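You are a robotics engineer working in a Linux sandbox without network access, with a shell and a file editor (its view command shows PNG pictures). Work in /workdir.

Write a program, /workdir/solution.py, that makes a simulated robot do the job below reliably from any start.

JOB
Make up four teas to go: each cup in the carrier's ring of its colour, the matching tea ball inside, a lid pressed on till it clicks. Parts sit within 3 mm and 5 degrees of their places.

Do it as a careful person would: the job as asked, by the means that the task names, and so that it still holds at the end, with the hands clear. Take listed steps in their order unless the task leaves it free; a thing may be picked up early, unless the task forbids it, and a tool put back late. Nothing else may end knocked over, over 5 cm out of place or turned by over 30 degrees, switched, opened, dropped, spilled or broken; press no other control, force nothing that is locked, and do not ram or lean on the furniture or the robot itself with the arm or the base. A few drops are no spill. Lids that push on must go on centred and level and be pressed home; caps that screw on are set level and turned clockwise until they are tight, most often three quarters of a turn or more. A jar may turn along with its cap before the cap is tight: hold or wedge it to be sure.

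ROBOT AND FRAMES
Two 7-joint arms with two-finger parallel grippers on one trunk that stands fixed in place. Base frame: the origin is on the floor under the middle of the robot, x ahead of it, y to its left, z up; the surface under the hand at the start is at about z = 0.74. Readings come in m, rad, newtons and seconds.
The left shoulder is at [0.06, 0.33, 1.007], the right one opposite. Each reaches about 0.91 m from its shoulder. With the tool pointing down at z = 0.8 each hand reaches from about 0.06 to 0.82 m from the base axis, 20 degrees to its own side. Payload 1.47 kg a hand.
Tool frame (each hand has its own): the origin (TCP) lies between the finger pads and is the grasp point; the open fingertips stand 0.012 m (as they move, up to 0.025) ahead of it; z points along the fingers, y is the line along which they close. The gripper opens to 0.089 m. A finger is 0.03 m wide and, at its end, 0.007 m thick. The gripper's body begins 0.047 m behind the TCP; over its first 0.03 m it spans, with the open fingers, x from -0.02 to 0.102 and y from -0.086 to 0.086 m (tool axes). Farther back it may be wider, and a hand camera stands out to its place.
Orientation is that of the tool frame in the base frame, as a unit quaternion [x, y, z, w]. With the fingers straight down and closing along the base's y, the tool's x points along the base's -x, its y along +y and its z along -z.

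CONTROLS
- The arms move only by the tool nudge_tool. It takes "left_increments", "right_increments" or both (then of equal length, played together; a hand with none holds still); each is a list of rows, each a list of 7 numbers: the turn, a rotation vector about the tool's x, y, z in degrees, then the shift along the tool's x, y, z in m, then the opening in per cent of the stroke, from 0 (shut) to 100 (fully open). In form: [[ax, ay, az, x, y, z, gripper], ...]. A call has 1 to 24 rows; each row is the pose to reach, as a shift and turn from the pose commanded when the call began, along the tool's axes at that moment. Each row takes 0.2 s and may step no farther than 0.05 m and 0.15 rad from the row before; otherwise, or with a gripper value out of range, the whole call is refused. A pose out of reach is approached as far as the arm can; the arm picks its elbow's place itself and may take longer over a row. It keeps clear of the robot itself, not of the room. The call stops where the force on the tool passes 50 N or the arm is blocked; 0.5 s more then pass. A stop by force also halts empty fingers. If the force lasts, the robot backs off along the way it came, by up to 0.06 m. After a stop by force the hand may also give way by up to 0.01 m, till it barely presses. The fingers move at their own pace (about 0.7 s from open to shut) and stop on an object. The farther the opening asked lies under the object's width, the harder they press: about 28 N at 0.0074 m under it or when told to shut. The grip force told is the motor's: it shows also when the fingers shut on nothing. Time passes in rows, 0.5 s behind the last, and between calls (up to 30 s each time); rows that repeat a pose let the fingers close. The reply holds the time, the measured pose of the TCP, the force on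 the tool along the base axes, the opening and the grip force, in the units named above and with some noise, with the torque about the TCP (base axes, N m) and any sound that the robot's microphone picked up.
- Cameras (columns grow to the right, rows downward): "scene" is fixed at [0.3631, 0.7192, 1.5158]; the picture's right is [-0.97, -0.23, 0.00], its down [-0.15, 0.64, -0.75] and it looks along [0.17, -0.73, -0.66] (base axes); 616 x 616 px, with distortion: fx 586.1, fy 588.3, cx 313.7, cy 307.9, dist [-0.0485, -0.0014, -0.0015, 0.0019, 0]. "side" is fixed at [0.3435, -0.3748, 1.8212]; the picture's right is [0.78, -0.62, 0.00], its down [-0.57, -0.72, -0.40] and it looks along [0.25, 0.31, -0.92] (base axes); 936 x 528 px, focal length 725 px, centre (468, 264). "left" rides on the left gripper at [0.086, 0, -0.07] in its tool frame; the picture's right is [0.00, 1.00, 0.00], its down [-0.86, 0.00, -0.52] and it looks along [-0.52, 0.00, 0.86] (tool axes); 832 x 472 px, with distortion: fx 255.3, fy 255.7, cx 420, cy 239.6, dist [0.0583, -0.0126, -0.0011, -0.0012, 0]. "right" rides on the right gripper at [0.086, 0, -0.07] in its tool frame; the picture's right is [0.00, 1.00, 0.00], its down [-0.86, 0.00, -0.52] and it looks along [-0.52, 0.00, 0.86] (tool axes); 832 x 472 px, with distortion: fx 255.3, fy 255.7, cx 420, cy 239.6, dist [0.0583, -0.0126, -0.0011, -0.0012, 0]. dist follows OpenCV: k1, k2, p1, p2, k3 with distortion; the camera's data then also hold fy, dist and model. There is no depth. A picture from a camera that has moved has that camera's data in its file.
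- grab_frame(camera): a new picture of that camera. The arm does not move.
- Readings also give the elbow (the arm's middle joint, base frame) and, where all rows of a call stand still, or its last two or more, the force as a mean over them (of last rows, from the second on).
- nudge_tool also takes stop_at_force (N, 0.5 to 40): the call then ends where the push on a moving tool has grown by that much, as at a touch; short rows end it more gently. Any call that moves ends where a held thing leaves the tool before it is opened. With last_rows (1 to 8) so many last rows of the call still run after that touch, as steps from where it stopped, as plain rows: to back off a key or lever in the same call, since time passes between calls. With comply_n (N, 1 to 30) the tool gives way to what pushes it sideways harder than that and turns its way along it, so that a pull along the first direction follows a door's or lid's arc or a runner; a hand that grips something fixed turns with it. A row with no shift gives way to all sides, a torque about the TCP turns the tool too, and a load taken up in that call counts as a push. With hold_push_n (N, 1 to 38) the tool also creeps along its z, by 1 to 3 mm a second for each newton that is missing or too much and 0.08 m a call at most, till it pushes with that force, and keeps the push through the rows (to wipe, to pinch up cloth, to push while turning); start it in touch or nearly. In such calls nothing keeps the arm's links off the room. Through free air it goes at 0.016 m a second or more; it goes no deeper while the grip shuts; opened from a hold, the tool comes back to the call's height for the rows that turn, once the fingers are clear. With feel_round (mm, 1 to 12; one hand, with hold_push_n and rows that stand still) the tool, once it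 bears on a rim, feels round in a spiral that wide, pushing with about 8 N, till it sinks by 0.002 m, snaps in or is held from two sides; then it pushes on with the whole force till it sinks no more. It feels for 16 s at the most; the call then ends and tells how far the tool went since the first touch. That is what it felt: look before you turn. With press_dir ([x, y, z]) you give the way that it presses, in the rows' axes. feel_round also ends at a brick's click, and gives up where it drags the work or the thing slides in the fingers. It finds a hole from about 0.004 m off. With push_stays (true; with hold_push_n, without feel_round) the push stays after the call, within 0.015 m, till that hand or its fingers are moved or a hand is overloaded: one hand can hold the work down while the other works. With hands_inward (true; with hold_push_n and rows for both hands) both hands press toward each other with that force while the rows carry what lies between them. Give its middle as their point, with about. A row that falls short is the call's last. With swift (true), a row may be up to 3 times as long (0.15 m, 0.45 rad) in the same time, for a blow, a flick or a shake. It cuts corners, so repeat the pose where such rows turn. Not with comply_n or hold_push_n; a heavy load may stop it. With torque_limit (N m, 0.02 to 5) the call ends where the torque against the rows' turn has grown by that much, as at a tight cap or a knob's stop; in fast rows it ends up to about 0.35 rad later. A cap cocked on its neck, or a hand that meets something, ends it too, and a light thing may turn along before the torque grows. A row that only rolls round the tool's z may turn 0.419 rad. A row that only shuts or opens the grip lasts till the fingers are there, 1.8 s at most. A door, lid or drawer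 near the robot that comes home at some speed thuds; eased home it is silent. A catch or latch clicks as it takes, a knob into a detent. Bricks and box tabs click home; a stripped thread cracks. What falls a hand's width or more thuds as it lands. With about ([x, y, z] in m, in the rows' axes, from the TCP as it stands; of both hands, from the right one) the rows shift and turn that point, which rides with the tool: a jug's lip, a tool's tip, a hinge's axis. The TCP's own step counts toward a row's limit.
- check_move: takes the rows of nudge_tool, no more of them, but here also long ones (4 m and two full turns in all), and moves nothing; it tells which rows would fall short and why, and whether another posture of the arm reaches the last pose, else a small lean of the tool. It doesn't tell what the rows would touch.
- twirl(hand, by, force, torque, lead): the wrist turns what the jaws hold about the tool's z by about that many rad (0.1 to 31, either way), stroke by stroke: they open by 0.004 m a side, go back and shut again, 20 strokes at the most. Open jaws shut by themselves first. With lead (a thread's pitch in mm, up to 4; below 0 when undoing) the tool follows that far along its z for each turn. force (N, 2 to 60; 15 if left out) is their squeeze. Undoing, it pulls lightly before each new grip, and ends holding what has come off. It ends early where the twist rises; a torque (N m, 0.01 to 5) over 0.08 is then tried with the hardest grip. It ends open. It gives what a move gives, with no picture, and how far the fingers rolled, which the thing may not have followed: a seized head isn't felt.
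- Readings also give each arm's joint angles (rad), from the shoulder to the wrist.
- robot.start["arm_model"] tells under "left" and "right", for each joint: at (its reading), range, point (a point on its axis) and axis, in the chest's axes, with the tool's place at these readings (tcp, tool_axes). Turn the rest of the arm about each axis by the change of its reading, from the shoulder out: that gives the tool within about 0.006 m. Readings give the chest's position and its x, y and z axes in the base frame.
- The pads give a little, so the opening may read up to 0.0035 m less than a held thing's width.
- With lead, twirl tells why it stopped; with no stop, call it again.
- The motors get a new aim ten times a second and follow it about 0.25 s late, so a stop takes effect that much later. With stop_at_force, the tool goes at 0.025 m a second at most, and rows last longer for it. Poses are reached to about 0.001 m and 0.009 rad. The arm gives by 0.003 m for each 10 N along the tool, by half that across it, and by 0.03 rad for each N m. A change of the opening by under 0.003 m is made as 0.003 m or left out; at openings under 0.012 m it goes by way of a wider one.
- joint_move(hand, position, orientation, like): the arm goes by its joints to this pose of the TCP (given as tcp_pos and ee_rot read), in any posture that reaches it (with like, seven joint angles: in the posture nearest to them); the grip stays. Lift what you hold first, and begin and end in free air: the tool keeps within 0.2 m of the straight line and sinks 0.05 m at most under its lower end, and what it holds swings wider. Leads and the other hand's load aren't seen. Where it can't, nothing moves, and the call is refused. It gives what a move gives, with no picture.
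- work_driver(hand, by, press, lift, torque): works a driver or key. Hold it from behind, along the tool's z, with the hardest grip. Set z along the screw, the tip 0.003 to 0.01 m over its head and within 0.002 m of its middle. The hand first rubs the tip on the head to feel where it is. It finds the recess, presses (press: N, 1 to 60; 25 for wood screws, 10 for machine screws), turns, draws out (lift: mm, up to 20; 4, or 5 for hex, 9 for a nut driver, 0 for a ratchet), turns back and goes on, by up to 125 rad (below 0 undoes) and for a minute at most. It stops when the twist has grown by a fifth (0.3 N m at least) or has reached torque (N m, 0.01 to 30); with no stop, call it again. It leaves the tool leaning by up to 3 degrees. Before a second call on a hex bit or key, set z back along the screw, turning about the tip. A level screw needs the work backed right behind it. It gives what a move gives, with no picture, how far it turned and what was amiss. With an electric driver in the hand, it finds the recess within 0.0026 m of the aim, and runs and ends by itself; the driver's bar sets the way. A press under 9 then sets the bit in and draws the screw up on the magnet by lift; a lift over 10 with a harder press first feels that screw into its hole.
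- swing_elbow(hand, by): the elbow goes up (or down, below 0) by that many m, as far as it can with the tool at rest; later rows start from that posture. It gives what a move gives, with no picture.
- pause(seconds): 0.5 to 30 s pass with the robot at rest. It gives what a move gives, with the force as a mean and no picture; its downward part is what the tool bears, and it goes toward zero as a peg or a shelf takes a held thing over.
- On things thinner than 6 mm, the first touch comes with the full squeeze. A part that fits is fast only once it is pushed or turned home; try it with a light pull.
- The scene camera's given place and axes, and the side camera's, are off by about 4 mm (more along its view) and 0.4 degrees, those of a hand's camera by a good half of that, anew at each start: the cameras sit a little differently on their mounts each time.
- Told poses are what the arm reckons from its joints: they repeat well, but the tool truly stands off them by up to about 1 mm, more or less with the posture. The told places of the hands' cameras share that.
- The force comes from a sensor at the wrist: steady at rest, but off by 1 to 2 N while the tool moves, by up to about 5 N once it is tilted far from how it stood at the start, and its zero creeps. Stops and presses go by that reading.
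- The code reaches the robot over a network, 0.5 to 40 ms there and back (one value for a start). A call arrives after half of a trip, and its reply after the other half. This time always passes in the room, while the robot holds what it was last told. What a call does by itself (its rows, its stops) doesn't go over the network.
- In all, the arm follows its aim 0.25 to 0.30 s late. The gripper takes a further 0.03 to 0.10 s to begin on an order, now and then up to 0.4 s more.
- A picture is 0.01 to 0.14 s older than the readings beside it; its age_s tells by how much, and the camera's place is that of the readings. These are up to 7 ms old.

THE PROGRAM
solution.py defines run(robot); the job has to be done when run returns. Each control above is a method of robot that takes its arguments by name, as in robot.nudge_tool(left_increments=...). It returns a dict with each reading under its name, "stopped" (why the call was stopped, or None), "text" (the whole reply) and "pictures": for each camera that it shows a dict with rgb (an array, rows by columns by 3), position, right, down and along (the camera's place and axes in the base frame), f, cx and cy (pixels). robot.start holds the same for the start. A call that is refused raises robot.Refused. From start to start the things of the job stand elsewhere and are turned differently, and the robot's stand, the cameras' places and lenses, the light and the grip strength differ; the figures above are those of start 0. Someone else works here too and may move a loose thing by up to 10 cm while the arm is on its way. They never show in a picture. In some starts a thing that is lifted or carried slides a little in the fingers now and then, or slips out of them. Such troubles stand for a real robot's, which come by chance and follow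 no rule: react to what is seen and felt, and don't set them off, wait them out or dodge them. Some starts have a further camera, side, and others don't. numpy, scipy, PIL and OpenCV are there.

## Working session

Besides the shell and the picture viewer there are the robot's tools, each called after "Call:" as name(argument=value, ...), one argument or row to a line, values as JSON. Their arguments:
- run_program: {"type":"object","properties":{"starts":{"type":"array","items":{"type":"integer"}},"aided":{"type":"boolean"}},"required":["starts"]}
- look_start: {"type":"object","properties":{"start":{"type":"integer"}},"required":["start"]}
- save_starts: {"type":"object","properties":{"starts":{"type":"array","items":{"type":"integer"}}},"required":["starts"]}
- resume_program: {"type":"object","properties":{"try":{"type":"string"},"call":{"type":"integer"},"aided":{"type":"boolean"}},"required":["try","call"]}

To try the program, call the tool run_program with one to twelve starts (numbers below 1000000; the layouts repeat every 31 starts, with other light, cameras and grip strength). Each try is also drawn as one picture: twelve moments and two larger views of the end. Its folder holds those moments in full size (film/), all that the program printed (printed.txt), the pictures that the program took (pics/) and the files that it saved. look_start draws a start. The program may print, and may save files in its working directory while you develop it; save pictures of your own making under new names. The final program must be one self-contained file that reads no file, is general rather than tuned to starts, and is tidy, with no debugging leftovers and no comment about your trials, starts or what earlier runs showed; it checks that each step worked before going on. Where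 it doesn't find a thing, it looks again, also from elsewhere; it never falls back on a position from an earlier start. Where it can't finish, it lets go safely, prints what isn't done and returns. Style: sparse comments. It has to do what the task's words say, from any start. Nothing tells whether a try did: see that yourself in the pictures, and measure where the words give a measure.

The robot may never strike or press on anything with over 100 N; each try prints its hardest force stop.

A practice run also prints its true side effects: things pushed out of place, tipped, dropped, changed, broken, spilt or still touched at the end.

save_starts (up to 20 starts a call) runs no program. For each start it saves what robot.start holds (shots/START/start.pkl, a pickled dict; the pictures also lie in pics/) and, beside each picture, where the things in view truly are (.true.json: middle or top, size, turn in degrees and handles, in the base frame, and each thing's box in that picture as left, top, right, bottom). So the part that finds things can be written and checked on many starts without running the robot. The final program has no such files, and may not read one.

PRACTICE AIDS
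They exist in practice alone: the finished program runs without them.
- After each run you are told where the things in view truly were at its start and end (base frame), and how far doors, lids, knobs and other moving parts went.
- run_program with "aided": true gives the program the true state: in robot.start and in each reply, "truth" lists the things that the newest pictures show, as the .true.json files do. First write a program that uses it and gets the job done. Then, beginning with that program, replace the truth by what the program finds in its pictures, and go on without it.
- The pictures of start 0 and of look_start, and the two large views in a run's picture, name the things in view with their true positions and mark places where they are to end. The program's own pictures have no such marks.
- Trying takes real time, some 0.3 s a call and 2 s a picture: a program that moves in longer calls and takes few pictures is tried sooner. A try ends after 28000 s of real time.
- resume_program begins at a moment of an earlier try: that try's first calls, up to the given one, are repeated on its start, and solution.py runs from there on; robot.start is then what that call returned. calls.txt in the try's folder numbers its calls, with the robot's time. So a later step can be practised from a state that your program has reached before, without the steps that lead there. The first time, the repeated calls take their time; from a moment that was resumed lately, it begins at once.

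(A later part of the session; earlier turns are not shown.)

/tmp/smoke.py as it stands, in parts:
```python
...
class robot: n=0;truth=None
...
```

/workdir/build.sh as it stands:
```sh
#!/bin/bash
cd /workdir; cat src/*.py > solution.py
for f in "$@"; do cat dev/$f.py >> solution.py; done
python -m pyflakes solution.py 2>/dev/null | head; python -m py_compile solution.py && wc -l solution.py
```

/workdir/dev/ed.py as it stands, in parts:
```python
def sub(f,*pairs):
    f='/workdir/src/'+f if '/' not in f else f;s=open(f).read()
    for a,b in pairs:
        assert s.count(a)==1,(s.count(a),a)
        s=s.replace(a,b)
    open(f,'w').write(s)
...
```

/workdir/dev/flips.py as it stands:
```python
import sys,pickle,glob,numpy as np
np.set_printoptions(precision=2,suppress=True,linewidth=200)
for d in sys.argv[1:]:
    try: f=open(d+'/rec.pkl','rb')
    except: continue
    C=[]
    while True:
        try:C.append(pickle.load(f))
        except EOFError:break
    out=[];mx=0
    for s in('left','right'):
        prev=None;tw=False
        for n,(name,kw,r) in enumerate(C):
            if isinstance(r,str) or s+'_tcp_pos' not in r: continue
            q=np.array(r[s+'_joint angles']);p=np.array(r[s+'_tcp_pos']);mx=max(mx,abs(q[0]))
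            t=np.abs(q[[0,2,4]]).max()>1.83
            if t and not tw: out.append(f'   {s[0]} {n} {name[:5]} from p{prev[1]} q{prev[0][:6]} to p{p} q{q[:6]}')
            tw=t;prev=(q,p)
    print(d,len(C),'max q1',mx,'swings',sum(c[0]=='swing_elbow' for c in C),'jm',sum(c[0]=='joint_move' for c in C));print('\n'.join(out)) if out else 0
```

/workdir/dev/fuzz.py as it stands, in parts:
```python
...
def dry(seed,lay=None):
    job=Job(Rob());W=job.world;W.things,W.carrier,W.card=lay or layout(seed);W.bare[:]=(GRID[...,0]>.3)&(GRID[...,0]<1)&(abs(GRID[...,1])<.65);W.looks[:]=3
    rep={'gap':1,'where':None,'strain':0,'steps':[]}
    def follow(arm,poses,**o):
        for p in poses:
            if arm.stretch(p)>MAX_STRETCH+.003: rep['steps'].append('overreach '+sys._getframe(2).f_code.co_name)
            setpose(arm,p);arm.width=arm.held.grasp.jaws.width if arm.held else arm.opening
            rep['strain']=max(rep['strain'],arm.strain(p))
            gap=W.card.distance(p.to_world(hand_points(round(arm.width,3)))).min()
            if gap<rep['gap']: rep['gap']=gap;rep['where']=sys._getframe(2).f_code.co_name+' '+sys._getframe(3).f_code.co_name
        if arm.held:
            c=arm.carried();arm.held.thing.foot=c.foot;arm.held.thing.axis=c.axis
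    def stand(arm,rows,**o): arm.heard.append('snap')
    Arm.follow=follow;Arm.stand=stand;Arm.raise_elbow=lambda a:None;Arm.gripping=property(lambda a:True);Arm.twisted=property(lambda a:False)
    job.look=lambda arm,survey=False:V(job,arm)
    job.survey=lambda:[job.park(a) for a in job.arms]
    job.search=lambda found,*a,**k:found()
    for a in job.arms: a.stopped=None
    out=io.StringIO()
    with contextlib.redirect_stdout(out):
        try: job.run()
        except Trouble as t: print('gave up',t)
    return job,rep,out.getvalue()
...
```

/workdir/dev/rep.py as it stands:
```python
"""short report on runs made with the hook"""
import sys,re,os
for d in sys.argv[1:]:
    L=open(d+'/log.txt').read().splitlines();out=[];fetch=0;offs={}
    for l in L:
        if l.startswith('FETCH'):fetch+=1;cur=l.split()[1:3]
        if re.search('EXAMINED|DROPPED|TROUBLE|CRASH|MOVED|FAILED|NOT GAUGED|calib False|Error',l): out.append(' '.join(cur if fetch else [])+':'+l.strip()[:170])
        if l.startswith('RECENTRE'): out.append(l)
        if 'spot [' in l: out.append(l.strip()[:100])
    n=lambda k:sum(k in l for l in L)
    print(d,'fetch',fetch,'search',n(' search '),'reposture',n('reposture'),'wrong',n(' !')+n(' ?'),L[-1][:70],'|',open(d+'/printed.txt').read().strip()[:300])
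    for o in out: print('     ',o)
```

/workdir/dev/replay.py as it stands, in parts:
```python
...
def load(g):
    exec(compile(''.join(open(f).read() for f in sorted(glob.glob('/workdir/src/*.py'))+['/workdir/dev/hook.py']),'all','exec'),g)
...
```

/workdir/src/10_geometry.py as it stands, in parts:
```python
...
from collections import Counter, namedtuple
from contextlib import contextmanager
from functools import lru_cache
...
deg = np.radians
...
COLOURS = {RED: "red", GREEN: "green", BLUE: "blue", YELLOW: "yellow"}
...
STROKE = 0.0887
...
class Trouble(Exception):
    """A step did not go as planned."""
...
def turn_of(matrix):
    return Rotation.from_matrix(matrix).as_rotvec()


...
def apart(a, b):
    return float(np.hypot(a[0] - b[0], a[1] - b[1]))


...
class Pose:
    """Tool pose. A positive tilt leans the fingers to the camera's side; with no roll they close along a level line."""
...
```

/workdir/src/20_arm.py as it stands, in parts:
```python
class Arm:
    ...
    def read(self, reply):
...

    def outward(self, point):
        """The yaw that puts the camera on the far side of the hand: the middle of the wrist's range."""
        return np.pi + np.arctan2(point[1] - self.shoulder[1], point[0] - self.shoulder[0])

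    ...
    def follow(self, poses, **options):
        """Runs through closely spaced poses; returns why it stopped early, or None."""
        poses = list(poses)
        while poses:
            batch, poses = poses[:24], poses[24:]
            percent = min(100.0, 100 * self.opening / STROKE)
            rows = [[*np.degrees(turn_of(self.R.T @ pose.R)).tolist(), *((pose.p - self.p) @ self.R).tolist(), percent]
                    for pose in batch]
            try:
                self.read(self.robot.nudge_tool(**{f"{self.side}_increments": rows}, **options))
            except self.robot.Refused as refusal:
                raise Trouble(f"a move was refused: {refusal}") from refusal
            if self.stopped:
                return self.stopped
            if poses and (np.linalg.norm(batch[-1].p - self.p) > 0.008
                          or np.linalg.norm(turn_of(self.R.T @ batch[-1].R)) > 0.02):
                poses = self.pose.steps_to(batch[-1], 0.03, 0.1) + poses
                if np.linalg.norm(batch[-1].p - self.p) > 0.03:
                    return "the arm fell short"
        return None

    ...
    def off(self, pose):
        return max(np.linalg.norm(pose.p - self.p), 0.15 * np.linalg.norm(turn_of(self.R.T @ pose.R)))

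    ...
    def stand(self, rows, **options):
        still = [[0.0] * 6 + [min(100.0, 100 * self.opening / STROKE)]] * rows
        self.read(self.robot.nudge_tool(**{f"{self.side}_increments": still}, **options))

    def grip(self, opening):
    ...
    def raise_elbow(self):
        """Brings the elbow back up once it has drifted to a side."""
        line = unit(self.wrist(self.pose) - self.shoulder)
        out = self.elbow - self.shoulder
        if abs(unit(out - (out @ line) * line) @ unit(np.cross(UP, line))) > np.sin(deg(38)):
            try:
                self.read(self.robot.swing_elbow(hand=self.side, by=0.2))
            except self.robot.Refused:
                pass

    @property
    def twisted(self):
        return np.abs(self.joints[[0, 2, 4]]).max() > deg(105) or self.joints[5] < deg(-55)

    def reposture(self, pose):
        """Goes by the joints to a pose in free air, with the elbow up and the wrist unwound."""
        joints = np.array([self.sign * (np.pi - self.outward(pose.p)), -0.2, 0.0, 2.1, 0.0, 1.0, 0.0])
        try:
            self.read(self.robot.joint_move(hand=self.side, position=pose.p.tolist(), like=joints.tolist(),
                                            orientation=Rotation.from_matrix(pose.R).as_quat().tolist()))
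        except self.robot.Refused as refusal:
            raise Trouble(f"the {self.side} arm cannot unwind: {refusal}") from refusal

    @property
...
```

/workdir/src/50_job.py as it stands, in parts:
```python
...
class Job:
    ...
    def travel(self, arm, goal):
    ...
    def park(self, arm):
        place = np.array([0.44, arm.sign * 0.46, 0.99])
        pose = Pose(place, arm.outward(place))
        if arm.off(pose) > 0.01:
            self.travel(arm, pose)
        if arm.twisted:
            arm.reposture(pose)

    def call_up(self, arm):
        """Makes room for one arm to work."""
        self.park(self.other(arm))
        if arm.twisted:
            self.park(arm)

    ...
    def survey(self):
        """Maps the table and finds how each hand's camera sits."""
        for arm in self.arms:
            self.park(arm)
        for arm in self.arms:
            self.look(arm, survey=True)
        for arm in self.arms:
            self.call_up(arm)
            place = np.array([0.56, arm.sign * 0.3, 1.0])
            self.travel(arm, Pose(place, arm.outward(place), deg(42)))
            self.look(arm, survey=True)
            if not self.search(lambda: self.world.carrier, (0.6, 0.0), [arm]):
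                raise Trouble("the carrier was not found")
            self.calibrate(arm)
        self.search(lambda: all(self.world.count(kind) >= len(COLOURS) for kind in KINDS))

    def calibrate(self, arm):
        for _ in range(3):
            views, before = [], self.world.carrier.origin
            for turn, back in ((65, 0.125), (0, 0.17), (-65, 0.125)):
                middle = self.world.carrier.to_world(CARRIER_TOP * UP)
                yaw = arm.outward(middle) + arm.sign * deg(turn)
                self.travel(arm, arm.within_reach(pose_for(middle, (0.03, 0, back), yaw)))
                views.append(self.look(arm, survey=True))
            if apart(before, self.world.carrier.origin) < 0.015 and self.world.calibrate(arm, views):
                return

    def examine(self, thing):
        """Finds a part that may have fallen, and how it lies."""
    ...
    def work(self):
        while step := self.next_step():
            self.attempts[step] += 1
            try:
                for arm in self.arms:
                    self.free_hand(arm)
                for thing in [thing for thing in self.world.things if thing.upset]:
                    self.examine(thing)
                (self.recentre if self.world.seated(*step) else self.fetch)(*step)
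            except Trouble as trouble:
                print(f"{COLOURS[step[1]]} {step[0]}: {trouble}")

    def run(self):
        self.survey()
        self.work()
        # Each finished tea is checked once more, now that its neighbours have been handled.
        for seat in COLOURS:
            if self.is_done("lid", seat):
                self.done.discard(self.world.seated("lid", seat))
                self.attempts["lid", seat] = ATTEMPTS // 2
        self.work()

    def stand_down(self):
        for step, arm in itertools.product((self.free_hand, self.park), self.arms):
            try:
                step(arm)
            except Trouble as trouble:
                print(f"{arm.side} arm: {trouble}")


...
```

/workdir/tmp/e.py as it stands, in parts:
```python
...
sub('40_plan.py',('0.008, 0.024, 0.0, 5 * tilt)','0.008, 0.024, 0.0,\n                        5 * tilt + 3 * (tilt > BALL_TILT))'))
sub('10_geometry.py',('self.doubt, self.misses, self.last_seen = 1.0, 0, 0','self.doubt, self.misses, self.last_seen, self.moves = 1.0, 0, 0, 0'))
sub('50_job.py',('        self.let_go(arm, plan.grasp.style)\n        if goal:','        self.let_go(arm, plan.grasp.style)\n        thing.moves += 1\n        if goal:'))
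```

```bash
cd /workdir && python - <<'E'
import sys;sys.path.insert(0,'dev')
from ed import *
sub('10_geometry.py',("from contextlib import contextmanager","from contextlib import contextmanager, suppress"))
sub('20_arm.py',
('''    def outward(self, point):''','''    def command(self, control, **arguments):
        try:
            self.read(getattr(self.robot, control)(**arguments))
        except self.robot.Refused as refusal:
            raise Trouble(f"{control} was refused: {refusal}") from refusal

    def nudge(self, rows, **options):
        percent = min(100.0, 100 * self.opening / STROKE)
        self.command("nudge_tool", **{f"{self.side}_increments": [[*row, percent] for row in rows]}, **options)

    def outward(self, point):'''),
('''            percent = min(100.0, 100 * self.opening / STROKE)
            rows = [[*np.degrees(turn_of(self.R.T @ pose.R)).tolist(), *((pose.p - self.p) @ self.R).tolist(), percent]
                    for pose in batch]
            try:
                self.read(self.robot.nudge_tool(**{f"{self.side}_increments": rows}, **options))
            except self.robot.Refused as refusal:
                raise Trouble(f"a move was refused: {refusal}") from refusal
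''','''            self.nudge([np.r_[np.degrees(turn_of(self.R.T @ pose.R)), (pose.p - self.p) @ self.R].tolist()
                        for pose in batch], **options)
'''),
('''        still = [[0.0] * 6 + [min(100.0, 100 * self.opening / STROKE)]] * rows
        self.read(self.robot.nudge_tool(**{f"{self.side}_increments": still}, **options))
''','''        self.nudge([[0.0] * 6] * rows, **options)
'''),
('''            try:
                self.read(self.robot.swing_elbow(hand=self.side, by=0.2))
            except self.robot.Refused:
                pass

    @property
    def twisted(self):
        return np.abs(self.joints[[0, 2, 4]]).max() > deg(105) or self.joints[5] < deg(-55)
''','''            with suppress(Trouble):
                self.command("swing_elbow", hand=self.side, by=0.2)

    def twisted(self, limit):
        return np.abs(self.joints[[0, 2, 4]]).max() > limit or self.joints[5] < deg(-55)
'''),
('''        joints = np.array([self.sign * (np.pi - self.outward(pose.p)), -0.2, 0.0, 2.1, 0.0, 1.0, 0.0])
        try:
            self.read(self.robot.joint_move(hand=self.side, position=pose.p.tolist(), like=joints.tolist(),
                                            orientation=Rotation.from_matrix(pose.R).as_quat().tolist()))
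        except self.robot.Refused as refusal:
            raise Trouble(f"the {self.side} arm cannot unwind: {refusal}") from refusal
''','''        joints = [float(self.sign * (np.pi - self.outward(pose.p))), 0.35, 0.0, 1.65, 0.0, 1.15, 0.0]
        self.command("joint_move", hand=self.side, position=pose.p.tolist(), like=joints,
                     orientation=Rotation.from_matrix(pose.R).as_quat().tolist())
'''))
sub('50_job.py',
('''        place = np.array([0.44, arm.sign * 0.46, 0.99])
        pose = Pose(place, arm.outward(place))
        if arm.off(pose) > 0.01:
            self.travel(arm, pose)
        if arm.twisted:
            arm.reposture(pose)
''','''        place = np.array([0.58, arm.sign * 0.57, 0.99])
        pose = Pose(place, arm.outward(place))
        if arm.off(pose) > 0.01:
            self.travel(arm, pose)
        if arm.twisted(deg(55)):
            arm.reposture(pose)
'''),
("        if arm.twisted:\n            self.park(arm)","        if arm.twisted(deg(95)):\n            self.park(arm)"),
('''            except Trouble as trouble:
                print(f"{COLOURS[step[1]]} {step[0]}: {trouble}")

    def run(self):
        self.survey()
        self.work()
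''','''            except Trouble as trouble:
                print(f"{COLOURS[step[1]]} {step[0]}: {trouble}")
                self.stand_down()

    def run(self):
        for _ in range(3):
            try:
                self.survey()
                break
            except Trouble as trouble:
                print(f"survey: {trouble}")
        if not self.world.carrier:
            return
        self.work()
'''),
('''            if apart(before, self.world.carrier.origin) < 0.015 and self.world.calibrate(arm, views):
                return
''','''            if apart(before, self.world.carrier.origin) < 0.015 and self.world.calibrate(arm, views):
                return
        raise Trouble(f"the {arm.side} camera's views of the carrier do not agree")
'''),
('''        for arm in self.arms:
            self.call_up(arm)
            place = np.array([0.56''','''        for arm in [arm for arm in self.arms if not arm.mount.any()]:
            self.call_up(arm)
            place = np.array([0.56'''),
('''    except Trouble as trouble:
        print(f"gave up: {trouble}")
''','''    except Exception as error:
        print(f"gave up: {error!r}")
'''))
E
sed -i 's/Arm.twisted=property(lambda a:False)/Arm.twisted=lambda a,l:False/' dev/fuzz.py
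grep -n "like\|reposture" -r runs/021_start99/calls.txt | head -3; python - <<'E'
import pickle,numpy as np
f=open('/workdir/runs/021_start94/rec.pkl','rb')
while True:
    try:c=pickle.load(f)
    except EOFError:break
    if c[0]=='joint_move': print(c[1]['hand'],np.round(c[1]['like'],2),c[2][c[1]['hand']+'_joint angles'])
E
```

```text
right [-0.33 -0.2   0.    2.1   0.    1.    0.  ] [-0.321, -0.241, -0.005, 2.225, -0.005, 1.159, 0.002]
left [-0.33 -0.2   0.    2.1   0.    1.    0.  ] [-0.326, -0.241, -0.002, 2.227, -0.002, 1.155, 0.0]
```

```bash
cd /workdir && ./build.sh hook && (timeout 280 python dev/fuzz.py 0 40 > tmp/f1.txt 2>&1 & timeout 280 python dev/fuzz.py 40 80 > tmp/f2.txt 2>&1; wait); cat tmp/f1.txt tmp/f2.txt | wc -l; cat tmp/f1.txt tmp/f2.txt | grep -v "OK 1[2-9] gap 0.0[0-9]*  strain 0.[01]. *\[\]" | cut -c1-330
```

```text
1719 solution.py
80
0 OK 28 gap 0.087  strain 0.00   [] 2s
1 OK 28 gap 0.071  strain 0.00   [] 4s
2 OK 28 gap 0.080  strain 0.00   [] 2s
3 OK 29 gap 0.011  strain 0.00   [] 6s
4 OK 28 gap 0.074  strain 0.00   [] 3s
5 OK 28 gap 0.087  strain 0.00   [] 2s
6 OK 28 gap 0.018  strain 0.00   [] 5s
7 OK 30 gap 0.062  strain 0.00   [] 7s
8 OK 28 gap 0.114  strain 0.00   [] 2s
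9 OK 29 gap 0.019  strain 0.00   [] 4s
10 OK 29 gap 0.017  strain 0.05   [] 3s
11 OK 29 gap 0.032  strain 0.00   [] 4s
12 OK 28 gap 0.108  strain 0.00   [] 3s
13 OK 29 gap 0.051  strain 0.00   [] 4s
14 OK 29 gap 0.025  strain 0.00   [] 4s
15 OK 29 gap 0.125  strain 0.00   [] 5s
16 OK 29 gap 0.026  strain 0.00   [] 3s
17 OK 28 gap 0.043  strain 0.00   [] 2s
18 OK 28 gap 0.109  strain 0.00   [] 3s
19 OK 29 gap 0.022  strain 0.07   [] 4s
20 OK 30 gap 0.022  strain 0.00   [] 4s
21 OK 28 gap 0.041  strain 0.00   [] 3s
22 OK 29 gap 0.020  strain 0.00   [] 4s
23 OK 28 gap 0.052  strain 0.00   [] 3s
24 OK 29 gap 0.024  strain 0.00   [] 3s
25 OK 28 gap 0.021  strain 0.00   [] 2s
26 OK 30 gap 0.048  strain 0.00   [] 5s
27 OK 28 gap 0.064  strain 0.00   [] 2s
28 OK 29 gap 0.049  strain 0.00   [] 4s
29 OK 29 gap 0.107  strain 0.00   [] 4s
30 OK 28 gap 0.043  strain 0.00   [] 2s
31 OK 28 gap 0.046  strain 0.00   [] 3s
32 OK 29 gap 0.033  strain 0.00   [] 3s
33 OK 29 gap 0.033  strain 0.00   [] 4s
34 OK 28 gap 0.052  strain 0.00   [] 2s
35 OK 29 gap 0.028  strain 0.01   [] 6s
36 OK 29 gap 0.018  strain 0.00   [] 3s
37 OK 28 gap 0.027  strain 0.00   [] 3s
38 OK 28 gap 0.018  strain 0.00   [] 3s
39 OK 28 gap 0.067  strain 0.00   [] 4s
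40 OK 28 gap 0.020  strain 0.00   [] 2s
41 OK 29 gap 0.106  strain 0.00   [] 3s
42 OK 28 gap 0.053  strain 0.00   [] 3s
43 OK 28 gap 0.028  strain 0.00   [] 3s
44 OK 29 gap 0.017  strain 0.00   [] 3s
45 OK 30 gap 0.078  strain 0.00   [] 7s
46 OK 28 gap 0.045  strain 0.00   [] 2s
47 OK 28 gap 0.031  strain 0.00   [] 3s
48 OK 28 gap 0.057  strain 0.00   [] 3s
49 OK 29 gap 0.028  strain 0.00   [] 4s
50 OK 29 gap 0.058  strain 0.00   [] 5s
51 OK 28 gap 0.073  strain 0.00   [] 2s
52 OK 28 gap 0.078  strain 0.00   [] 3s
53 OK 29 gap 0.075  strain 0.00   [] 3s
54 OK 28 gap 0.018  strain 0.00   [] 3s
55 OK 28 gap 0.064  strain 0.00   [] 3s
56 OK 28 gap 0.047  strain 0.00   [] 2s
57 OK 28 gap 0.033  strain 0.00   [] 5s
58 OK 30 gap 0.070  strain 0.06   [] 3s
59 OK 29 gap 0.055  strain 0.00   [] 4s
60 OK 28 gap 0.033  strain 0.00   [] 2s
61 OK 29 gap 0.041  strain 0.00   [] 3s
62 OK 29 gap 0.021  strain 0.02   [] 3s
63 OK 29 gap 0.059  strain 0.00   [] 7s
64 OK 30 gap 0.024  strain 0.01   [] 6s
65 OK 28 gap 0.022  strain 0.02   [] 3s
66 OK 29 gap 0.065  strain 0.00   [] 5s
67 OK 28 gap 0.058  strain 0.00   [] 2s
68 OK 28 gap 0.043  strain 0.00   [] 3s
69 OK 30 gap 0.041  strain 0.00   [] 4s
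70 OK 29 gap 0.056  strain 0.00   [] 3s
71 OK 29 gap 0.040  strain 0.00   [] 4s
72 OK 28 gap 0.049  strain 0.00   [] 2s
73 OK 28 gap 0.090  strain 0.00   [] 3s
74 OK 28 gap 0.065  strain 0.00   [] 3s
75 OK 28 gap 0.045  strain 0.00   [] 2s
76 OK 28 gap 0.020  strain 0.02   [] 3s
77 OK 28 gap 0.038  strain 0.00   [] 2s
78 OK 28 gap 0.106  strain 0.00   [] 2s
79 OK 28 gap 0.043  strain 0.00   [] 2s
```

Call:
run_program(
  starts=[102,103,104,105,106,107,108,109,110,111],
)

```text
start 102: the program ran to its end; ended at 445 s after 291 calls; force stops 0; side effects: none; picture: runs/022_start102/film.png
truly, at the start (base frame, m): red cup middle [0.457, -0.308, 0.776], turned 70.0 degrees; red tea ball middle [0.468, 0.178, 0.754], turned -145.0 degrees; yellow cup middle [0.394, 0.035, 0.776], turned 153.0 degrees; yellow tea ball middle [0.343, -0.041, 0.754], turned 84.0 degrees; green cup middle [0.732, -0.112, 0.776], turned -73.0 degrees; green tea ball middle [0.551, 0.258, 0.754], turned -128.0 degrees; blue cup middle [0.569, 0.339, 0.776], turned -167.0 degrees; blue tea ball middle [0.598, -0.172, 0.754], turned 104.0 degrees; cup lid middle [0.642, 0.463, 0.751], turned 172.0 degrees; cup lid middle [0.701, -0.246, 0.751], turned -62.0 degrees; cup lid middle [0.352, 0.225, 0.751], turned 173.0 degrees; cup lid middle [0.431, -0.109, 0.751], turned -113.0 degrees; cup carrier middle [0.605, 0.05, 0.758], turned -90.0 degrees
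truly, at the end (base frame, m): red cup middle [0.653, 0.098, 0.78], turned 103.0 degrees; red tea ball middle [0.654, 0.097, 0.763], turned -145.0 degrees; yellow cup middle [0.655, 0.002, 0.78], turned 151.0 degrees; yellow tea ball middle [0.655, 0.003, 0.763], turned 82.0 degrees; green cup middle [0.559, 0.098, 0.78], turned -62.0 degrees; green tea ball middle [0.558, 0.098, 0.763], turned -126.0 degrees; blue cup middle [0.559, 0.002, 0.78], turned 158.0 degrees; blue tea ball middle [0.559, 0.001, 0.763], turned 106.0 degrees; cup lid middle [0.559, 0.002, 0.821], turned 154.0 degrees; cup lid middle [0.655, 0.002, 0.821], turned -55.0 degrees; cup lid middle [0.559, 0.098, 0.821], turned 167.0 degrees; cup lid middle [0.653, 0.098, 0.821], turned -100.0 degrees

start 103: the program ran to its end; ended at 467 s after 312 calls; force stops 0; side effects: none; picture: runs/022_start103/film.png
truly, at the start (base frame, m): red cup middle [0.525, -0.255, 0.776], turned 75.0 degrees; red tea ball middle [0.329, 0.392, 0.754], turned -154.0 degrees; yellow cup middle [0.59, 0.268, 0.776], turned 177.0 degrees; yellow tea ball middle [0.76, -0.142, 0.754], turned -151.0 degrees; green cup middle [0.632, -0.369, 0.776], turned 150.0 degrees; green tea ball middle [0.441, 0.077, 0.754], turned 92.0 degrees; blue cup middle [0.466, 0.218, 0.776], turned -87.0 degrees; blue tea ball middle [0.839, -0.304, 0.754], turned -13.0 degrees; cup lid middle [0.479, 0.32, 0.751], turned -11.0 degrees; cup lid middle [0.317, -0.219, 0.751], turned -78.0 degrees; cup lid middle [0.865, 0.301, 0.751], turned -161.0 degrees; cup lid middle [0.61, -0.14, 0.751], turned 164.0 degrees; cup carrier middle [0.605, 0.05, 0.758], turned -90.0 degrees
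truly, at the end (base frame, m): red cup middle [0.653, 0.098, 0.78], turned 102.0 degrees; yellow cup middle [0.653, 0.002, 0.78], turned 140.0 degrees; yellow tea ball middle [0.653, 0.003, 0.763], turned -151.0 degrees; green cup middle [0.558, 0.098, 0.78], turned 165.0 degrees; green tea ball middle [0.558, 0.098, 0.763], turned 99.0 degrees; blue cup middle [0.557, 0.002, 0.78], turned -105.0 degrees; blue tea ball middle [0.559, 0.002, 0.763], turned -13.0 degrees; cup lid middle [0.653, 0.002, 0.821], turned -24.0 degrees; cup lid middle [0.557, 0.002, 0.821], turned -82.0 degrees; cup lid middle [0.558, 0.098, 0.821], turned -166.0 degrees; cup lid middle [0.653, 0.098, 0.821], turned 169.0 degrees

start 104: the program ran to its end; ended at 612 s after 387 calls; force stops 0; side effects: none; picture: runs/022_start104/film.png
truly, at the start (base frame, m): red cup middle [0.582, -0.42, 0.776], turned 41.0 degrees; red tea ball middle [0.617, 0.363, 0.754], turned -37.0 degrees; yellow cup middle [0.744, 0.232, 0.776], turned 81.0 degrees; yellow tea ball middle [0.498, -0.063, 0.754], turned -55.0 degrees; green cup middle [0.656, -0.147, 0.776], turned 120.0 degrees; green tea ball middle [0.721, 0.302, 0.754], turned 42.0 degrees; blue cup middle [0.426, 0.094, 0.776], turned -87.0 degrees; blue tea ball middle [0.42, -0.257, 0.754], turned -23.0 degrees; cup lid middle [0.509, 0.337, 0.751], turned 135.0 degrees; cup lid middle [0.606, -0.274, 0.751], turned 163.0 degrees; cup lid middle [0.744, 0.454, 0.751], turned -5.0 degrees; cup lid middle [0.845, -0.246, 0.751], turned 33.0 degrees
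truly, at the end (base frame, m): red cup middle [0.753, 0.096, 0.78], turned 81.0 degrees; red tea ball middle [0.753, 0.096, 0.763], turned -60.0 degrees; yellow cup middle [0.752, 0.0, 0.78], turned 49.0 degrees; yellow tea ball middle [0.75, -0.002, 0.763], turned -60.0 degrees; green cup middle [0.657, 0.097, 0.78], turned 138.0 degrees; green tea ball middle [0.659, 0.097, 0.763], turned 38.0 degrees; blue cup middle [0.657, 0.001, 0.78], turned -94.0 degrees; blue tea ball middle [0.656, 0.001, 0.763], turned -20.0 degrees; cup lid middle [0.753, 0.096, 0.821], turned 130.0 degrees; cup lid middle [0.657, 0.001, 0.821], turned 170.0 degrees; cup lid middle [0.657, 0.097, 0.821], turned -4.0 degrees; cup lid middle [0.752, 0.0, 0.821], turned 35.0 degrees
yellow ball: the fingers met something on their way to the yellow ball
yellow ball: the fingers met something on their way to the yellow ball
yellow ball: the fingers met something on their way to the yellow ball
yellow ball: the fingers met something on their way to the yellow ball
yellow ball: the fingers met something on their way to the yellow ball
yellow ball: the fingers met something on their way to the yellow ball
yellow ball: the fingers met something on their way to the yellow ball
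not done: the ball of the yellow tea

start 105: the program ran to its end; ended at 415 s after 280 calls; force stops 0; side effects: none; picture: runs/022_start105/film.png
truly, at the start (base frame, m): red cup middle [0.509, -0.167, 0.776], turned -162.0 degrees; red tea ball middle [0.431, 0.282, 0.754], turned 97.0 degrees; yellow cup middle [0.699, 0.202, 0.776], turned 46.0 degrees; yellow tea ball middle [0.474, -0.427, 0.754], turned -9.0 degrees; green cup middle [0.412, -0.323, 0.776], turned -65.0 degrees; green tea ball middle [0.65, 0.367, 0.754], turned 91.0 degrees; blue cup middle [0.343, 0.131, 0.776], turned -6.0 degrees; blue tea ball middle [0.567, -0.332, 0.754], turned -85.0 degrees; cup lid middle [0.419, 0.011, 0.751], turned -146.0 degrees; cup lid middle [0.665, -0.217, 0.751], turned 154.0 degrees; cup lid middle [0.576, 0.222, 0.751], turned 18.0 degrees; cup lid middle [0.814, -0.238, 0.751], turned -104.0 degrees; cup carrier middle [0.605, 0.0, 0.758], turned -90.0 degrees
truly, at the end (base frame, m): red cup middle [0.653, 0.047, 0.78], turned -153.0 degrees; red tea ball middle [0.654, 0.047, 0.763], turned 95.0 degrees; yellow cup middle [0.654, -0.048, 0.78], turned 10.0 degrees; yellow tea ball middle [0.655, -0.048, 0.763], turned 24.0 degrees; green cup middle [0.558, 0.048, 0.78], turned -59.0 degrees; green tea ball middle [0.558, 0.049, 0.763], turned 87.0 degrees; blue cup middle [0.557, -0.047, 0.78], turned -8.0 degrees; blue tea ball middle [0.558, -0.048, 0.763], turned -72.0 degrees; cup lid middle [0.558, 0.048, 0.821], turned -150.0 degrees; cup lid middle [0.654, -0.048, 0.821], turned 154.0 degrees; cup lid middle [0.653, 0.047, 0.821], turned 19.0 degrees; cup lid middle [0.557, -0.047, 0.821], turned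 -101.0 degrees

start 106: the program ran to its end; ended at 471 s after 329 calls; force stops 0; side effects: none; picture: runs/022_start106/film.png
truly, at the start (base frame, m): red cup middle [0.469, -0.208, 0.776], turned 45.0 degrees; red tea ball middle [0.621, 0.309, 0.754], turned -102.0 degrees; yellow cup middle [0.477, 0.283, 0.776], turned -26.0 degrees; yellow tea ball middle [0.569, -0.073, 0.754], turned 151.0 degrees; green cup middle [0.666, -0.236, 0.776], turned -59.0 degrees; green tea ball middle [0.457, 0.479, 0.754], turned 14.0 degrees; blue cup middle [0.612, 0.431, 0.776], turned 89.0 degrees; blue tea ball middle [0.581, -0.209, 0.754], turned 132.0 degrees; cup lid middle [0.332, 0.26, 0.751], turned 87.0 degrees; cup lid middle [0.427, 0.095, 0.751], turned 86.0 degrees; cup lid middle [0.858, 0.368, 0.751], turned 148.0 degrees; cup lid middle [0.714, -0.059, 0.751], turned 169.0 degrees; cup carrier middle [0.605, 0.1, 0.758], turned -90.0 degrees
truly, at the end (base frame, m): red cup middle [0.654, 0.148, 0.78], turned 52.0 degrees; red tea ball middle [0.653, 0.148, 0.763], turned -100.0 degrees; yellow cup middle [0.653, 0.051, 0.78], turned -30.0 degrees; yellow tea ball middle [0.654, 0.051, 0.763], turned 149.0 degrees; green cup middle [0.558, 0.148, 0.78], turned -49.0 degrees; green tea ball middle [0.559, 0.148, 0.763], turned 4.0 degrees; blue cup middle [0.557, 0.051, 0.78], turned 80.0 degrees; blue tea ball middle [0.556, 0.051, 0.763], turned 135.0 degrees; cup lid middle [0.558, 0.148, 0.821], turned 81.0 degrees; cup lid middle [0.653, 0.051, 0.821], turned 93.0 degrees; cup lid middle [0.557, 0.051, 0.821], turned 141.0 degrees; cup lid middle [0.654, 0.148, 0.821], turned 176.0 degrees

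start 107: the program ran to its end; ended at 408 s after 282 calls; force stops 0; side effects: none; picture: runs/022_start107/film.png
truly, at the start (base frame, m): red cup middle [0.453, -0.043, 0.776], turned 174.0 degrees; red tea ball middle [0.523, 0.255, 0.754], turned -76.0 degrees; yellow cup middle [0.683, 0.273, 0.776], turned 114.0 degrees; yellow tea ball middle [0.605, -0.216, 0.754], turned 173.0 degrees; green cup middle [0.57, -0.417, 0.776], turned -76.0 degrees; green tea ball middle [0.593, 0.254, 0.754], turned -1.0 degrees; blue cup middle [0.383, 0.075, 0.776], turned 27.0 degrees; blue tea ball middle [0.601, -0.309, 0.754], turned 157.0 degrees; cup lid middle [0.699, 0.385, 0.751], turned 79.0 degrees; cup lid middle [0.581, -0.13, 0.751], turned 81.0 degrees; cup lid middle [0.615, 0.505, 0.751], turned 86.0 degrees; cup lid middle [0.752, -0.316, 0.751], turned 179.0 degrees; cup carrier middle [0.605, 0.05, 0.758], turned -90.0 degrees
truly, at the end (base frame, m): red cup middle [0.654, 0.097, 0.78], turned -178.0 degrees; yellow cup middle [0.654, 0.003, 0.78], turned 120.0 degrees; yellow tea ball middle [0.654, 0.003, 0.763], turned 175.0 degrees; green cup middle [0.558, 0.097, 0.78], turned -56.0 degrees; green tea ball middle [0.558, 0.097, 0.763], turned -3.0 degrees; blue cup middle [0.559, 0.002, 0.78], turned 32.0 degrees; blue tea ball middle [0.559, 0.002, 0.763], turned 159.0 degrees; cup lid middle [0.558, 0.097, 0.821], turned 79.0 degrees; cup lid middle [0.654, 0.097, 0.821], turned 86.0 degrees; cup lid middle [0.559, 0.002, 0.821], turned 65.0 degrees; cup lid middle [0.654, 0.003, 0.821], turned -167.0 degrees

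start 108: the program ran to its end; ended at 424 s after 302 calls; force stops 0; side effects: none; picture: runs/022_start108/film.png
truly, at the start (base frame, m): red cup middle [0.547, -0.209, 0.776], turned 31.0 degrees; red tea ball middle [0.367, 0.143, 0.754], turned 18.0 degrees; yellow cup middle [0.376, 0.064, 0.776], turned -112.0 degrees; yellow tea ball middle [0.554, -0.288, 0.754], turned 99.0 degrees; green cup middle [0.401, -0.037, 0.776], turned 118.0 degrees; green tea ball middle [0.47, 0.241, 0.754], turned -156.0 degrees; blue cup middle [0.76, 0.042, 0.776], turned -16.0 degrees; blue tea ball middle [0.423, -0.455, 0.754], turned -168.0 degrees; cup lid middle [0.467, 0.125, 0.751], turned 179.0 degrees; cup lid middle [0.59, -0.443, 0.751], turned -85.0 degrees; cup lid middle [0.685, 0.253, 0.751], turned 9.0 degrees; cup lid middle [0.743, -0.239, 0.751], turned -76.0 degrees; cup carrier middle [0.605, -0.05, 0.758], turned -90.0 degrees
truly, at the end (base frame, m): red cup middle [0.654, -0.003, 0.78], turned 32.0 degrees; red tea ball middle [0.655, -0.003, 0.763], turned 21.0 degrees; yellow cup middle [0.654, -0.1, 0.78], turned -112.0 degrees; yellow tea ball middle [0.655, -0.099, 0.763], turned 100.0 degrees; green cup middle [0.557, -0.003, 0.78], turned 111.0 degrees; green tea ball middle [0.557, -0.002, 0.763], turned -162.0 degrees; blue cup middle [0.558, -0.098, 0.78], turned -28.0 degrees; blue tea ball middle [0.559, -0.098, 0.763], turned -155.0 degrees; cup lid middle [0.654, -0.003, 0.821], turned 177.0 degrees; cup lid middle [0.558, -0.098, 0.821], turned -78.0 degrees; cup lid middle [0.557, -0.003, 0.821], turned -2.0 degrees; cup lid middle [0.654, -0.1, 0.821], turned -76.0 degrees

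start 109: the program ran to its end; ended at 512 s after 341 calls; force stops 0; side effects: none; picture: runs/022_start109/film.png
truly, at the start (base frame, m): red cup middle [0.683, -0.238, 0.776], turned 76.0 degrees; red tea ball middle [0.728, 0.235, 0.754], turned -122.0 degrees; yellow cup middle [0.932, 0.261, 0.776], turned 121.0 degrees; yellow tea ball middle [0.764, -0.156, 0.754], turned -91.0 degrees; green cup middle [0.804, -0.024, 0.776], turned -86.0 degrees; green tea ball middle [0.709, 0.172, 0.754], turned -58.0 degrees; blue cup middle [0.383, 0.065, 0.776], turned -2.0 degrees; blue tea ball middle [0.482, -0.177, 0.754], turned 4.0 degrees; cup lid middle [0.609, 0.268, 0.751], turned -84.0 degrees; cup lid middle [0.382, -0.166, 0.751], turned -43.0 degrees; cup lid middle [0.551, 0.41, 0.751], turned 36.0 degrees; cup lid middle [0.726, -0.375, 0.751], turned 151.0 degrees; cup carrier middle [0.655, 0.0, 0.758], turned -90.0 degrees
truly, at the end (base frame, m): red cup middle [0.702, 0.049, 0.78], turned 80.0 degrees; red tea ball middle [0.703, 0.049, 0.763], turned -123.0 degrees; yellow cup middle [0.703, -0.048, 0.78], turned 84.0 degrees; yellow tea ball middle [0.702, -0.048, 0.763], turned -85.0 degrees; green cup middle [0.606, 0.049, 0.78], turned -86.0 degrees; green tea ball middle [0.607, 0.049, 0.763], turned -57.0 degrees; blue cup middle [0.607, -0.048, 0.78], turned 1.0 degrees; blue tea ball middle [0.608, -0.046, 0.763], turned 9.0 degrees; cup lid middle [0.702, 0.049, 0.821], turned -87.0 degrees; cup lid middle [0.606, 0.049, 0.821], turned -36.0 degrees; cup lid middle [0.607, -0.048, 0.821], turned 23.0 degrees; cup lid middle [0.703, -0.048, 0.821], turned 163.0 degrees
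blue lid: the lid slipped out
blue lid: the lid slipped out

start 110: the program ran to its end; ended at 434 s after 290 calls; force stops 0; side effects: none; picture: runs/022_start110/film.png
truly, at the start (base frame, m): red cup middle [0.794, -0.358, 0.776], turned 102.0 degrees; red tea ball middle [0.554, 0.082, 0.754], turned 130.0 degrees; yellow cup middle [0.578, 0.25, 0.776], turned -156.0 degrees; yellow tea ball middle [0.44, -0.159, 0.754], turned 29.0 degrees; green cup middle [0.607, -0.275, 0.776], turned -143.0 degrees; green tea ball middle [0.417, 0.02, 0.754], turned -22.0 degrees; blue cup middle [0.726, 0.139, 0.776], turned 68.0 degrees; blue tea ball middle [0.743, -0.165, 0.754], turned -46.0 degrees; cup lid middle [0.384, 0.161, 0.751], turned -179.0 degrees; cup lid middle [0.56, -0.389, 0.751], turned 40.0 degrees; cup lid middle [0.859, 0.268, 0.751], turned 118.0 degrees; cup lid middle [0.452, -0.303, 0.751], turned 179.0 degrees; cup carrier middle [0.605, -0.05, 0.758], turned -90.0 degrees
truly, at the end (base frame, m): red cup middle [0.653, -0.002, 0.78], turned 109.0 degrees; yellow cup middle [0.653, -0.098, 0.78], turned 177.0 degrees; yellow tea ball middle [0.654, -0.098, 0.763], turned 26.0 degrees; green cup middle [0.559, -0.001, 0.78], turned -146.0 degrees; green tea ball middle [0.559, -0.003, 0.763], turned -14.0 degrees; blue cup middle [0.557, -0.099, 0.78], turned 44.0 degrees; blue tea ball middle [0.557, -0.099, 0.763], turned -57.0 degrees; cup lid middle [0.653, -0.002, 0.821], turned 179.0 degrees; cup lid middle [0.559, -0.001, 0.821], turned 50.0 degrees; cup lid middle [0.557, -0.099, 0.821], turned 102.0 degrees; cup lid middle [0.653, -0.098, 0.821], turned -180.0 degrees

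start 111: the program ran to its end; ended at 466 s after 315 calls; force stops 0; side effects: none; picture: runs/022_start111/film.png
truly, at the start (base frame, m): red cup middle [0.598, -0.125, 0.776], turned 65.0 degrees; red tea ball middle [0.627, 0.243, 0.754], turned 54.0 degrees; yellow cup middle [0.408, 0.34, 0.776], turned 22.0 degrees; yellow tea ball middle [0.705, -0.135, 0.754], turned 175.0 degrees; green cup middle [0.728, -0.316, 0.776], turned 42.0 degrees; green tea ball middle [0.555, 0.187, 0.754], turned -69.0 degrees; blue cup middle [0.409, 0.183, 0.776], turned 127.0 degrees; blue tea ball middle [0.443, -0.065, 0.754], turned -149.0 degrees; cup lid middle [0.556, 0.387, 0.751], turned -16.0 degrees; cup lid middle [0.549, -0.231, 0.751], turned -88.0 degrees; cup lid middle [0.729, 0.369, 0.751], turned 57.0 degrees; cup lid middle [0.617, -0.361, 0.751], turned -168.0 degrees; cup carrier middle [0.605, 0.05, 0.758], turned -90.0 degrees
truly, at the end (base frame, m): red cup middle [0.654, 0.098, 0.78], turned 68.0 degrees; red tea ball middle [0.653, 0.099, 0.763], turned 57.0 degrees; yellow cup middle [0.653, 0.002, 0.78], turned -24.0 degrees; yellow tea ball middle [0.653, 0.002, 0.763], turned 172.0 degrees; green cup middle [0.558, 0.099, 0.78], turned 51.0 degrees; green tea ball middle [0.558, 0.099, 0.763], turned -48.0 degrees; blue cup middle [0.557, 0.003, 0.78], turned 116.0 degrees; blue tea ball middle [0.558, 0.004, 0.763], turned -150.0 degrees; cup lid middle [0.558, 0.099, 0.821], turned -19.0 degrees; cup lid middle [0.653, 0.002, 0.821], turned -85.0 degrees; cup lid middle [0.654, 0.098, 0.821], turned 47.0 degrees; cup lid middle [0.557, 0.003, 0.821], turned -161.0 degrees
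```

```bash
cd /workdir; python dev/rep.py runs/022_* | cut -c1-220; python dev/stats.py runs/022_*; python dev/flips.py runs/022_*; ls runs/022_start104
```

```text
runs/022_start102 fetch 12 search 7 reposture 2 wrong 0 END calls 291 robot s 445 real s 576 cpu 21 | 
      RECENTRE lid red call 282
      RECENTRE lid yellow call 284
      RECENTRE lid green call 286
      RECENTRE lid blue call 288
runs/022_start103 fetch 13 search 8 reposture 3 wrong 0 END calls 312 robot s 467 real s 593 cpu 25 | 
      plan blue ball [ 0.839 -0.305] right body tilt 25>25 cost 2.00 spot [ 0.74 -0.29  0.74]
      RECENTRE lid red call 293
      RECENTRE lid yellow call 296
      RECENTRE lid green call 298
      RECENTRE lid blue call 309
runs/022_start104 fetch 13 search 1 reposture 0 wrong 0 END calls 387 robot s 612 real s 731 cpu 26 | yellow ball: the fingers met something on their way to the yellow ball
yellow ball: the fingers met something on their way to the yellow ball
yellow ball: the fingers met something on their way to the yellow ball
yellow ball: the fingers met something on their way to the yellow ball
yellow ball: the
      RECENTRE cup red call 42
      cup blue:MOVED/UNSEEN
      ball yellow:#142 bring_over r n=444 car held(NOT GAUGED) foot[-10.3 0.0 47.7] lev[14.  0.]
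      RECENTRE ball yellow call 151
      ball yellow:TROUBLE the fingers met something on their way to the yellow ball call 155
      RECENTRE ball yellow call 157
      ball yellow:TROUBLE the fingers met something on their way to the yellow ball call 161
      RECENTRE ball yellow call 163
      ball yellow:TROUBLE the fingers met something on their way to the yellow ball call 167
      RECENTRE ball blue call 204
      RECENTRE ball yellow call 215
      ball blue:TROUBLE the fingers met something on their way to the yellow ball call 219
      RECENTRE cup yellow call 221
      RECENTRE cup yellow call 232
      RECENTRE ball yellow call 244
      ball blue:TROUBLE the fingers met something on their way to the yellow ball call 248
      RECENTRE ball yellow call 250
      ball blue:TROUBLE the fingers met something on their way to the yellow ball call 254
      RECENTRE ball yellow call 256
      ball blue:TROUBLE the fingers met something on their way to the yellow ball call 260
      RECENTRE lid red call 287
      RECENTRE lid red call 366
      RECENTRE lid yellow call 370
      RECENTRE lid green call 381
      RECENTRE lid blue call 383
runs/022_start105 fetch 12 search 2 reposture 2 wrong 0 END calls 280 robot s 415 real s 526 cpu 17 | 
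      RECENTRE lid red call 267
      RECENTRE lid yellow call 270
      RECENTRE lid green call 273
      RECENTRE lid blue call 276
runs/022_start106 fetch 14 search 8 reposture 3 wrong 0 END calls 329 robot s 471 real s 621 cpu 24 | 
      cup yellow:MOVED/UNSEEN
      cup yellow:MOVED/UNSEEN
      cup green:#103 bring_over r n=444 car held(NOT GAUGED) foot[-0.5 -0.0 73.2] lev[ 0.1 -0.1] cup off[0.5 0.7]
      RECENTRE cup green call 112
      lid red:SETDOWN FAILED [0.6532 0.1488 0.8505] [ 0.2 -0.4  3.6] None
      RECENTRE lid blue call 308
      RECENTRE lid red call 319
      RECENTRE lid yellow call 321
      RECENTRE lid green call 323
      RECENTRE lid blue call 325
runs/022_start107 fetch 12 search 0 reposture 2 wrong 0 END calls 282 robot s 408 real s 524 cpu 16 | 
      RECENTRE cup blue call 98
      RECENTRE lid red call 273
      RECENTRE lid yellow call 275
      RECENTRE lid green call 277
      RECENTRE lid blue call 279
runs/022_start108 fetch 13 search 0 reposture 1 wrong 0 END calls 302 robot s 424 real s 549 cpu 17 | 
      lid red:MOVED/UNSEEN
      RECENTRE lid yellow call 223
      RECENTRE lid green call 258
      RECENTRE lid red call 293
      RECENTRE lid yellow call 295
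      RECENTRE lid green call 297
      RECENTRE lid blue call 299
runs/022_start109 fetch 16 search 0 reposture 1 wrong 0 END calls 341 robot s 512 real s 644 cpu 24 | blue lid: the lid slipped out
blue lid: the lid slipped out
      plan yellow cup [0.934 0.259] left rim tilt 58>58 cost 4.35 spot [0.74 0.31 0.74]
      lid red:MOVED/UNSEEN
      lid blue:TROUBLE the lid slipped out call 264
      lid blue:EXAMINED #276 True lid mid [0.553 0.369 0.751] lean 0 az 0 seat None true None
      lid blue:TROUBLE the lid slipped out call 283
      lid blue:EXAMINED #295 True lid mid [0.572 0.213 0.751] lean 0 az 0 seat None true None
      RECENTRE lid blue call 317
      RECENTRE lid red call 328
      RECENTRE lid yellow call 331
      RECENTRE lid green call 334
      RECENTRE lid blue call 337
runs/022_start110 fetch 13 search 0 reposture 2 wrong 0 END calls 290 robot s 434 real s 557 cpu 20 | 
      cup green:MOVED/UNSEEN
      RECENTRE ball blue call 176
      RECENTRE lid red call 280
      RECENTRE lid yellow call 283
      RECENTRE lid green call 285
      RECENTRE lid blue call 287
runs/022_start111 fetch 12 search 2 reposture 3 wrong 0 END calls 315 robot s 466 real s 587 cpu 20 | 
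      RECENTRE ball green call 159
      RECENTRE lid yellow call 238
      RECENTRE lid blue call 285
      RECENTRE lid red call 298
      RECENTRE lid yellow call 300
      RECENTRE lid green call 310
      RECENTRE lid blue call 312
cup 40 mean [0.28 0.04] sd [0.64 0.64] >1.7: 3 max 2.0
ball 40 mean [ 0.35 -0.1 ] sd [0.72 0.65] >1.7: 4 max 2.2
lid 40 mean [ 0.36 -0.47] sd [0.85 0.66] >1.7: 7 max 1.9
runs/022_start102 292 max q1 1.388 swings 0 jm 2
runs/022_start103 313 max q1 2.731 swings 0 jm 3
   r 26 nudge from p[0.61 0.02 0.9 ] q[-0.01  0.98  1.06  1.17 -0.82  1.42] to p[ 0.27 -0.41  0.96] q[-2.73  1.62  2.45  2.92 -0.73  1.48]
runs/022_start104 388 max q1 1.054 swings 0 jm 0
runs/022_start105 281 max q1 1.325 swings 0 jm 2
runs/022_start106 330 max q1 1.454 swings 0 jm 3
runs/022_start107 283 max q1 1.257 swings 0 jm 2
runs/022_start108 303 max q1 1.183 swings 1 jm 1
runs/022_start109 342 max q1 1.288 swings 1 jm 1
runs/022_start110 291 max q1 2.731 swings 0 jm 2
   r 17 nudge from p[ 0.56 -0.3   1.  ] q[-0.53 -0.32  0.66  2.53  0.73  0.17] to p[ 0.58 -0.03  0.9 ] q[-1.9  -0.76  2.12  1.51  0.67  1.25]
runs/022_start111 316 max q1 2.723 swings 0 jm 3
   r 25 nudge from p[0.61 0.02 0.9 ] q[-0.02  0.98  1.07  1.18 -0.82  1.42] to p[ 0.27 -0.41  0.96] q[-2.72  1.62  2.46  2.91 -0.73  1.49]
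calls.txt
film
film.png
log.txt
pics
printed.txt
rec.pkl
solution.py
```

```bash
cd /workdir && grep -n "FETCH ball yellow" -A42 runs/022_start104/log.txt | cut -c1-200
```

```text
54:FETCH ball yellow call 132 t=207
55-  plan yellow ball [ 0.497 -0.065] right knob tilt 14>14 cost 4.75 spot None
56-    #135 approach r n=444
57-    #138 approach r n=444
58-    #142 bring_over r n=444 car held(NOT GAUGED) foot[-10.3 0.0 47.7] lev[14.  0.]
59-    #151 inspect r n=444 car cup off[0.9 -0.3] ball off[-0.7 -1.8]
60-RECENTRE ball yellow call 151
61-    #153 inspect r n=444 car cup off[0.8 -0.3] ball off[-0.8 -1.8]
62-  plan yellow ball [ 0.751 -0.   ] right knob tilt 14>14 cost 4.91 spot None
63-TROUBLE the fingers met something on their way to the yellow ball call 155
64-RECENTRE ball yellow call 157
65-    #159 inspect r n=444 car cup off[0.8 -1.1] ball off[-0.7 -2.8]
66-  plan yellow ball [ 0.752 -0.001] right knob tilt 14>14 cost 5.02 spot None
67-TROUBLE the fingers met something on their way to the yellow ball call 161
68-RECENTRE ball yellow call 163
69-    #165 inspect r n=444 car cup off[1.3 -1.0] ball off[-1.2 -3.0]
70-  plan yellow ball [ 0.751 -0.001] right knob tilt 14>14 cost 4.92 spot None
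71-TROUBLE the fingers met something on their way to the yellow ball call 167
72-FETCH ball green call 169 t=280
73-  plan green ball [0.721 0.301] left knob tilt 0>0 cost 0.35 spot None
74-    #171 approach l n=444
75-    #173 approach l n=444
76-    #177 bring_over l n=444 car held foot[-0.9 0.4 48.2] lev[0. 0.] ball off[-1.4 -1.0] cup off[-1.1 -0.3]
77-    #185 inspect l n=444 car ball off[1.6 0.4] cup off[0.3 0.1]
78-FETCH ball blue call 185 t=304
79-  plan blue ball [ 0.418 -0.26 ] right knob tilt 0>0 cost 0.20 spot None
80-    #188 approach r n=444
81-    #191 approach r n=444
82-    #195 bring_over r n=444 car held foot[-0.0 0.7 48.4] lev[0. 0.] cup off[2.0 -0.7] ball off[-0.5 -2.8]
83-    #204 inspect r n=444 car ball off[1.8 0.2] cup off[0.1 -0.5]
84-RECENTRE ball blue call 204
85-    #206 inspect r n=444 car ball off[1.7 0.2] cup off[0.0 -0.6]
86-  plan blue ball [0.658 0.002] right knob tilt 0>0 cost 0.42 spot None
87-    #215 inspect r n=444 car ball off[-0.5 -0.7] cup off[-0.0 -0.5]
88-RECENTRE ball yellow call 215
89-    #217 inspect r n=444 car cup off[2.0 -0.4] ball off[-0.6 -2.6]
90-  plan yellow ball [ 0.751 -0.001] right knob tilt 14>14 cost 4.94 spot None
91-TROUBLE the fingers met something on their way to the yellow ball call 219
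92-RECENTRE cup yellow call 221
93-    #223 inspect l n=444 car cup off[1.8 -0.0] ball off[-0.8 -2.2]
94-  plan yellow cup [0.754 0.001] left rim tilt 22>22 cost 0.78 spot None
95-    #232 inspect l n=444 car cup off[-1.4 -1.5] ball off[-3.4 -3.1]
96-RECENTRE cup yellow call 232
```

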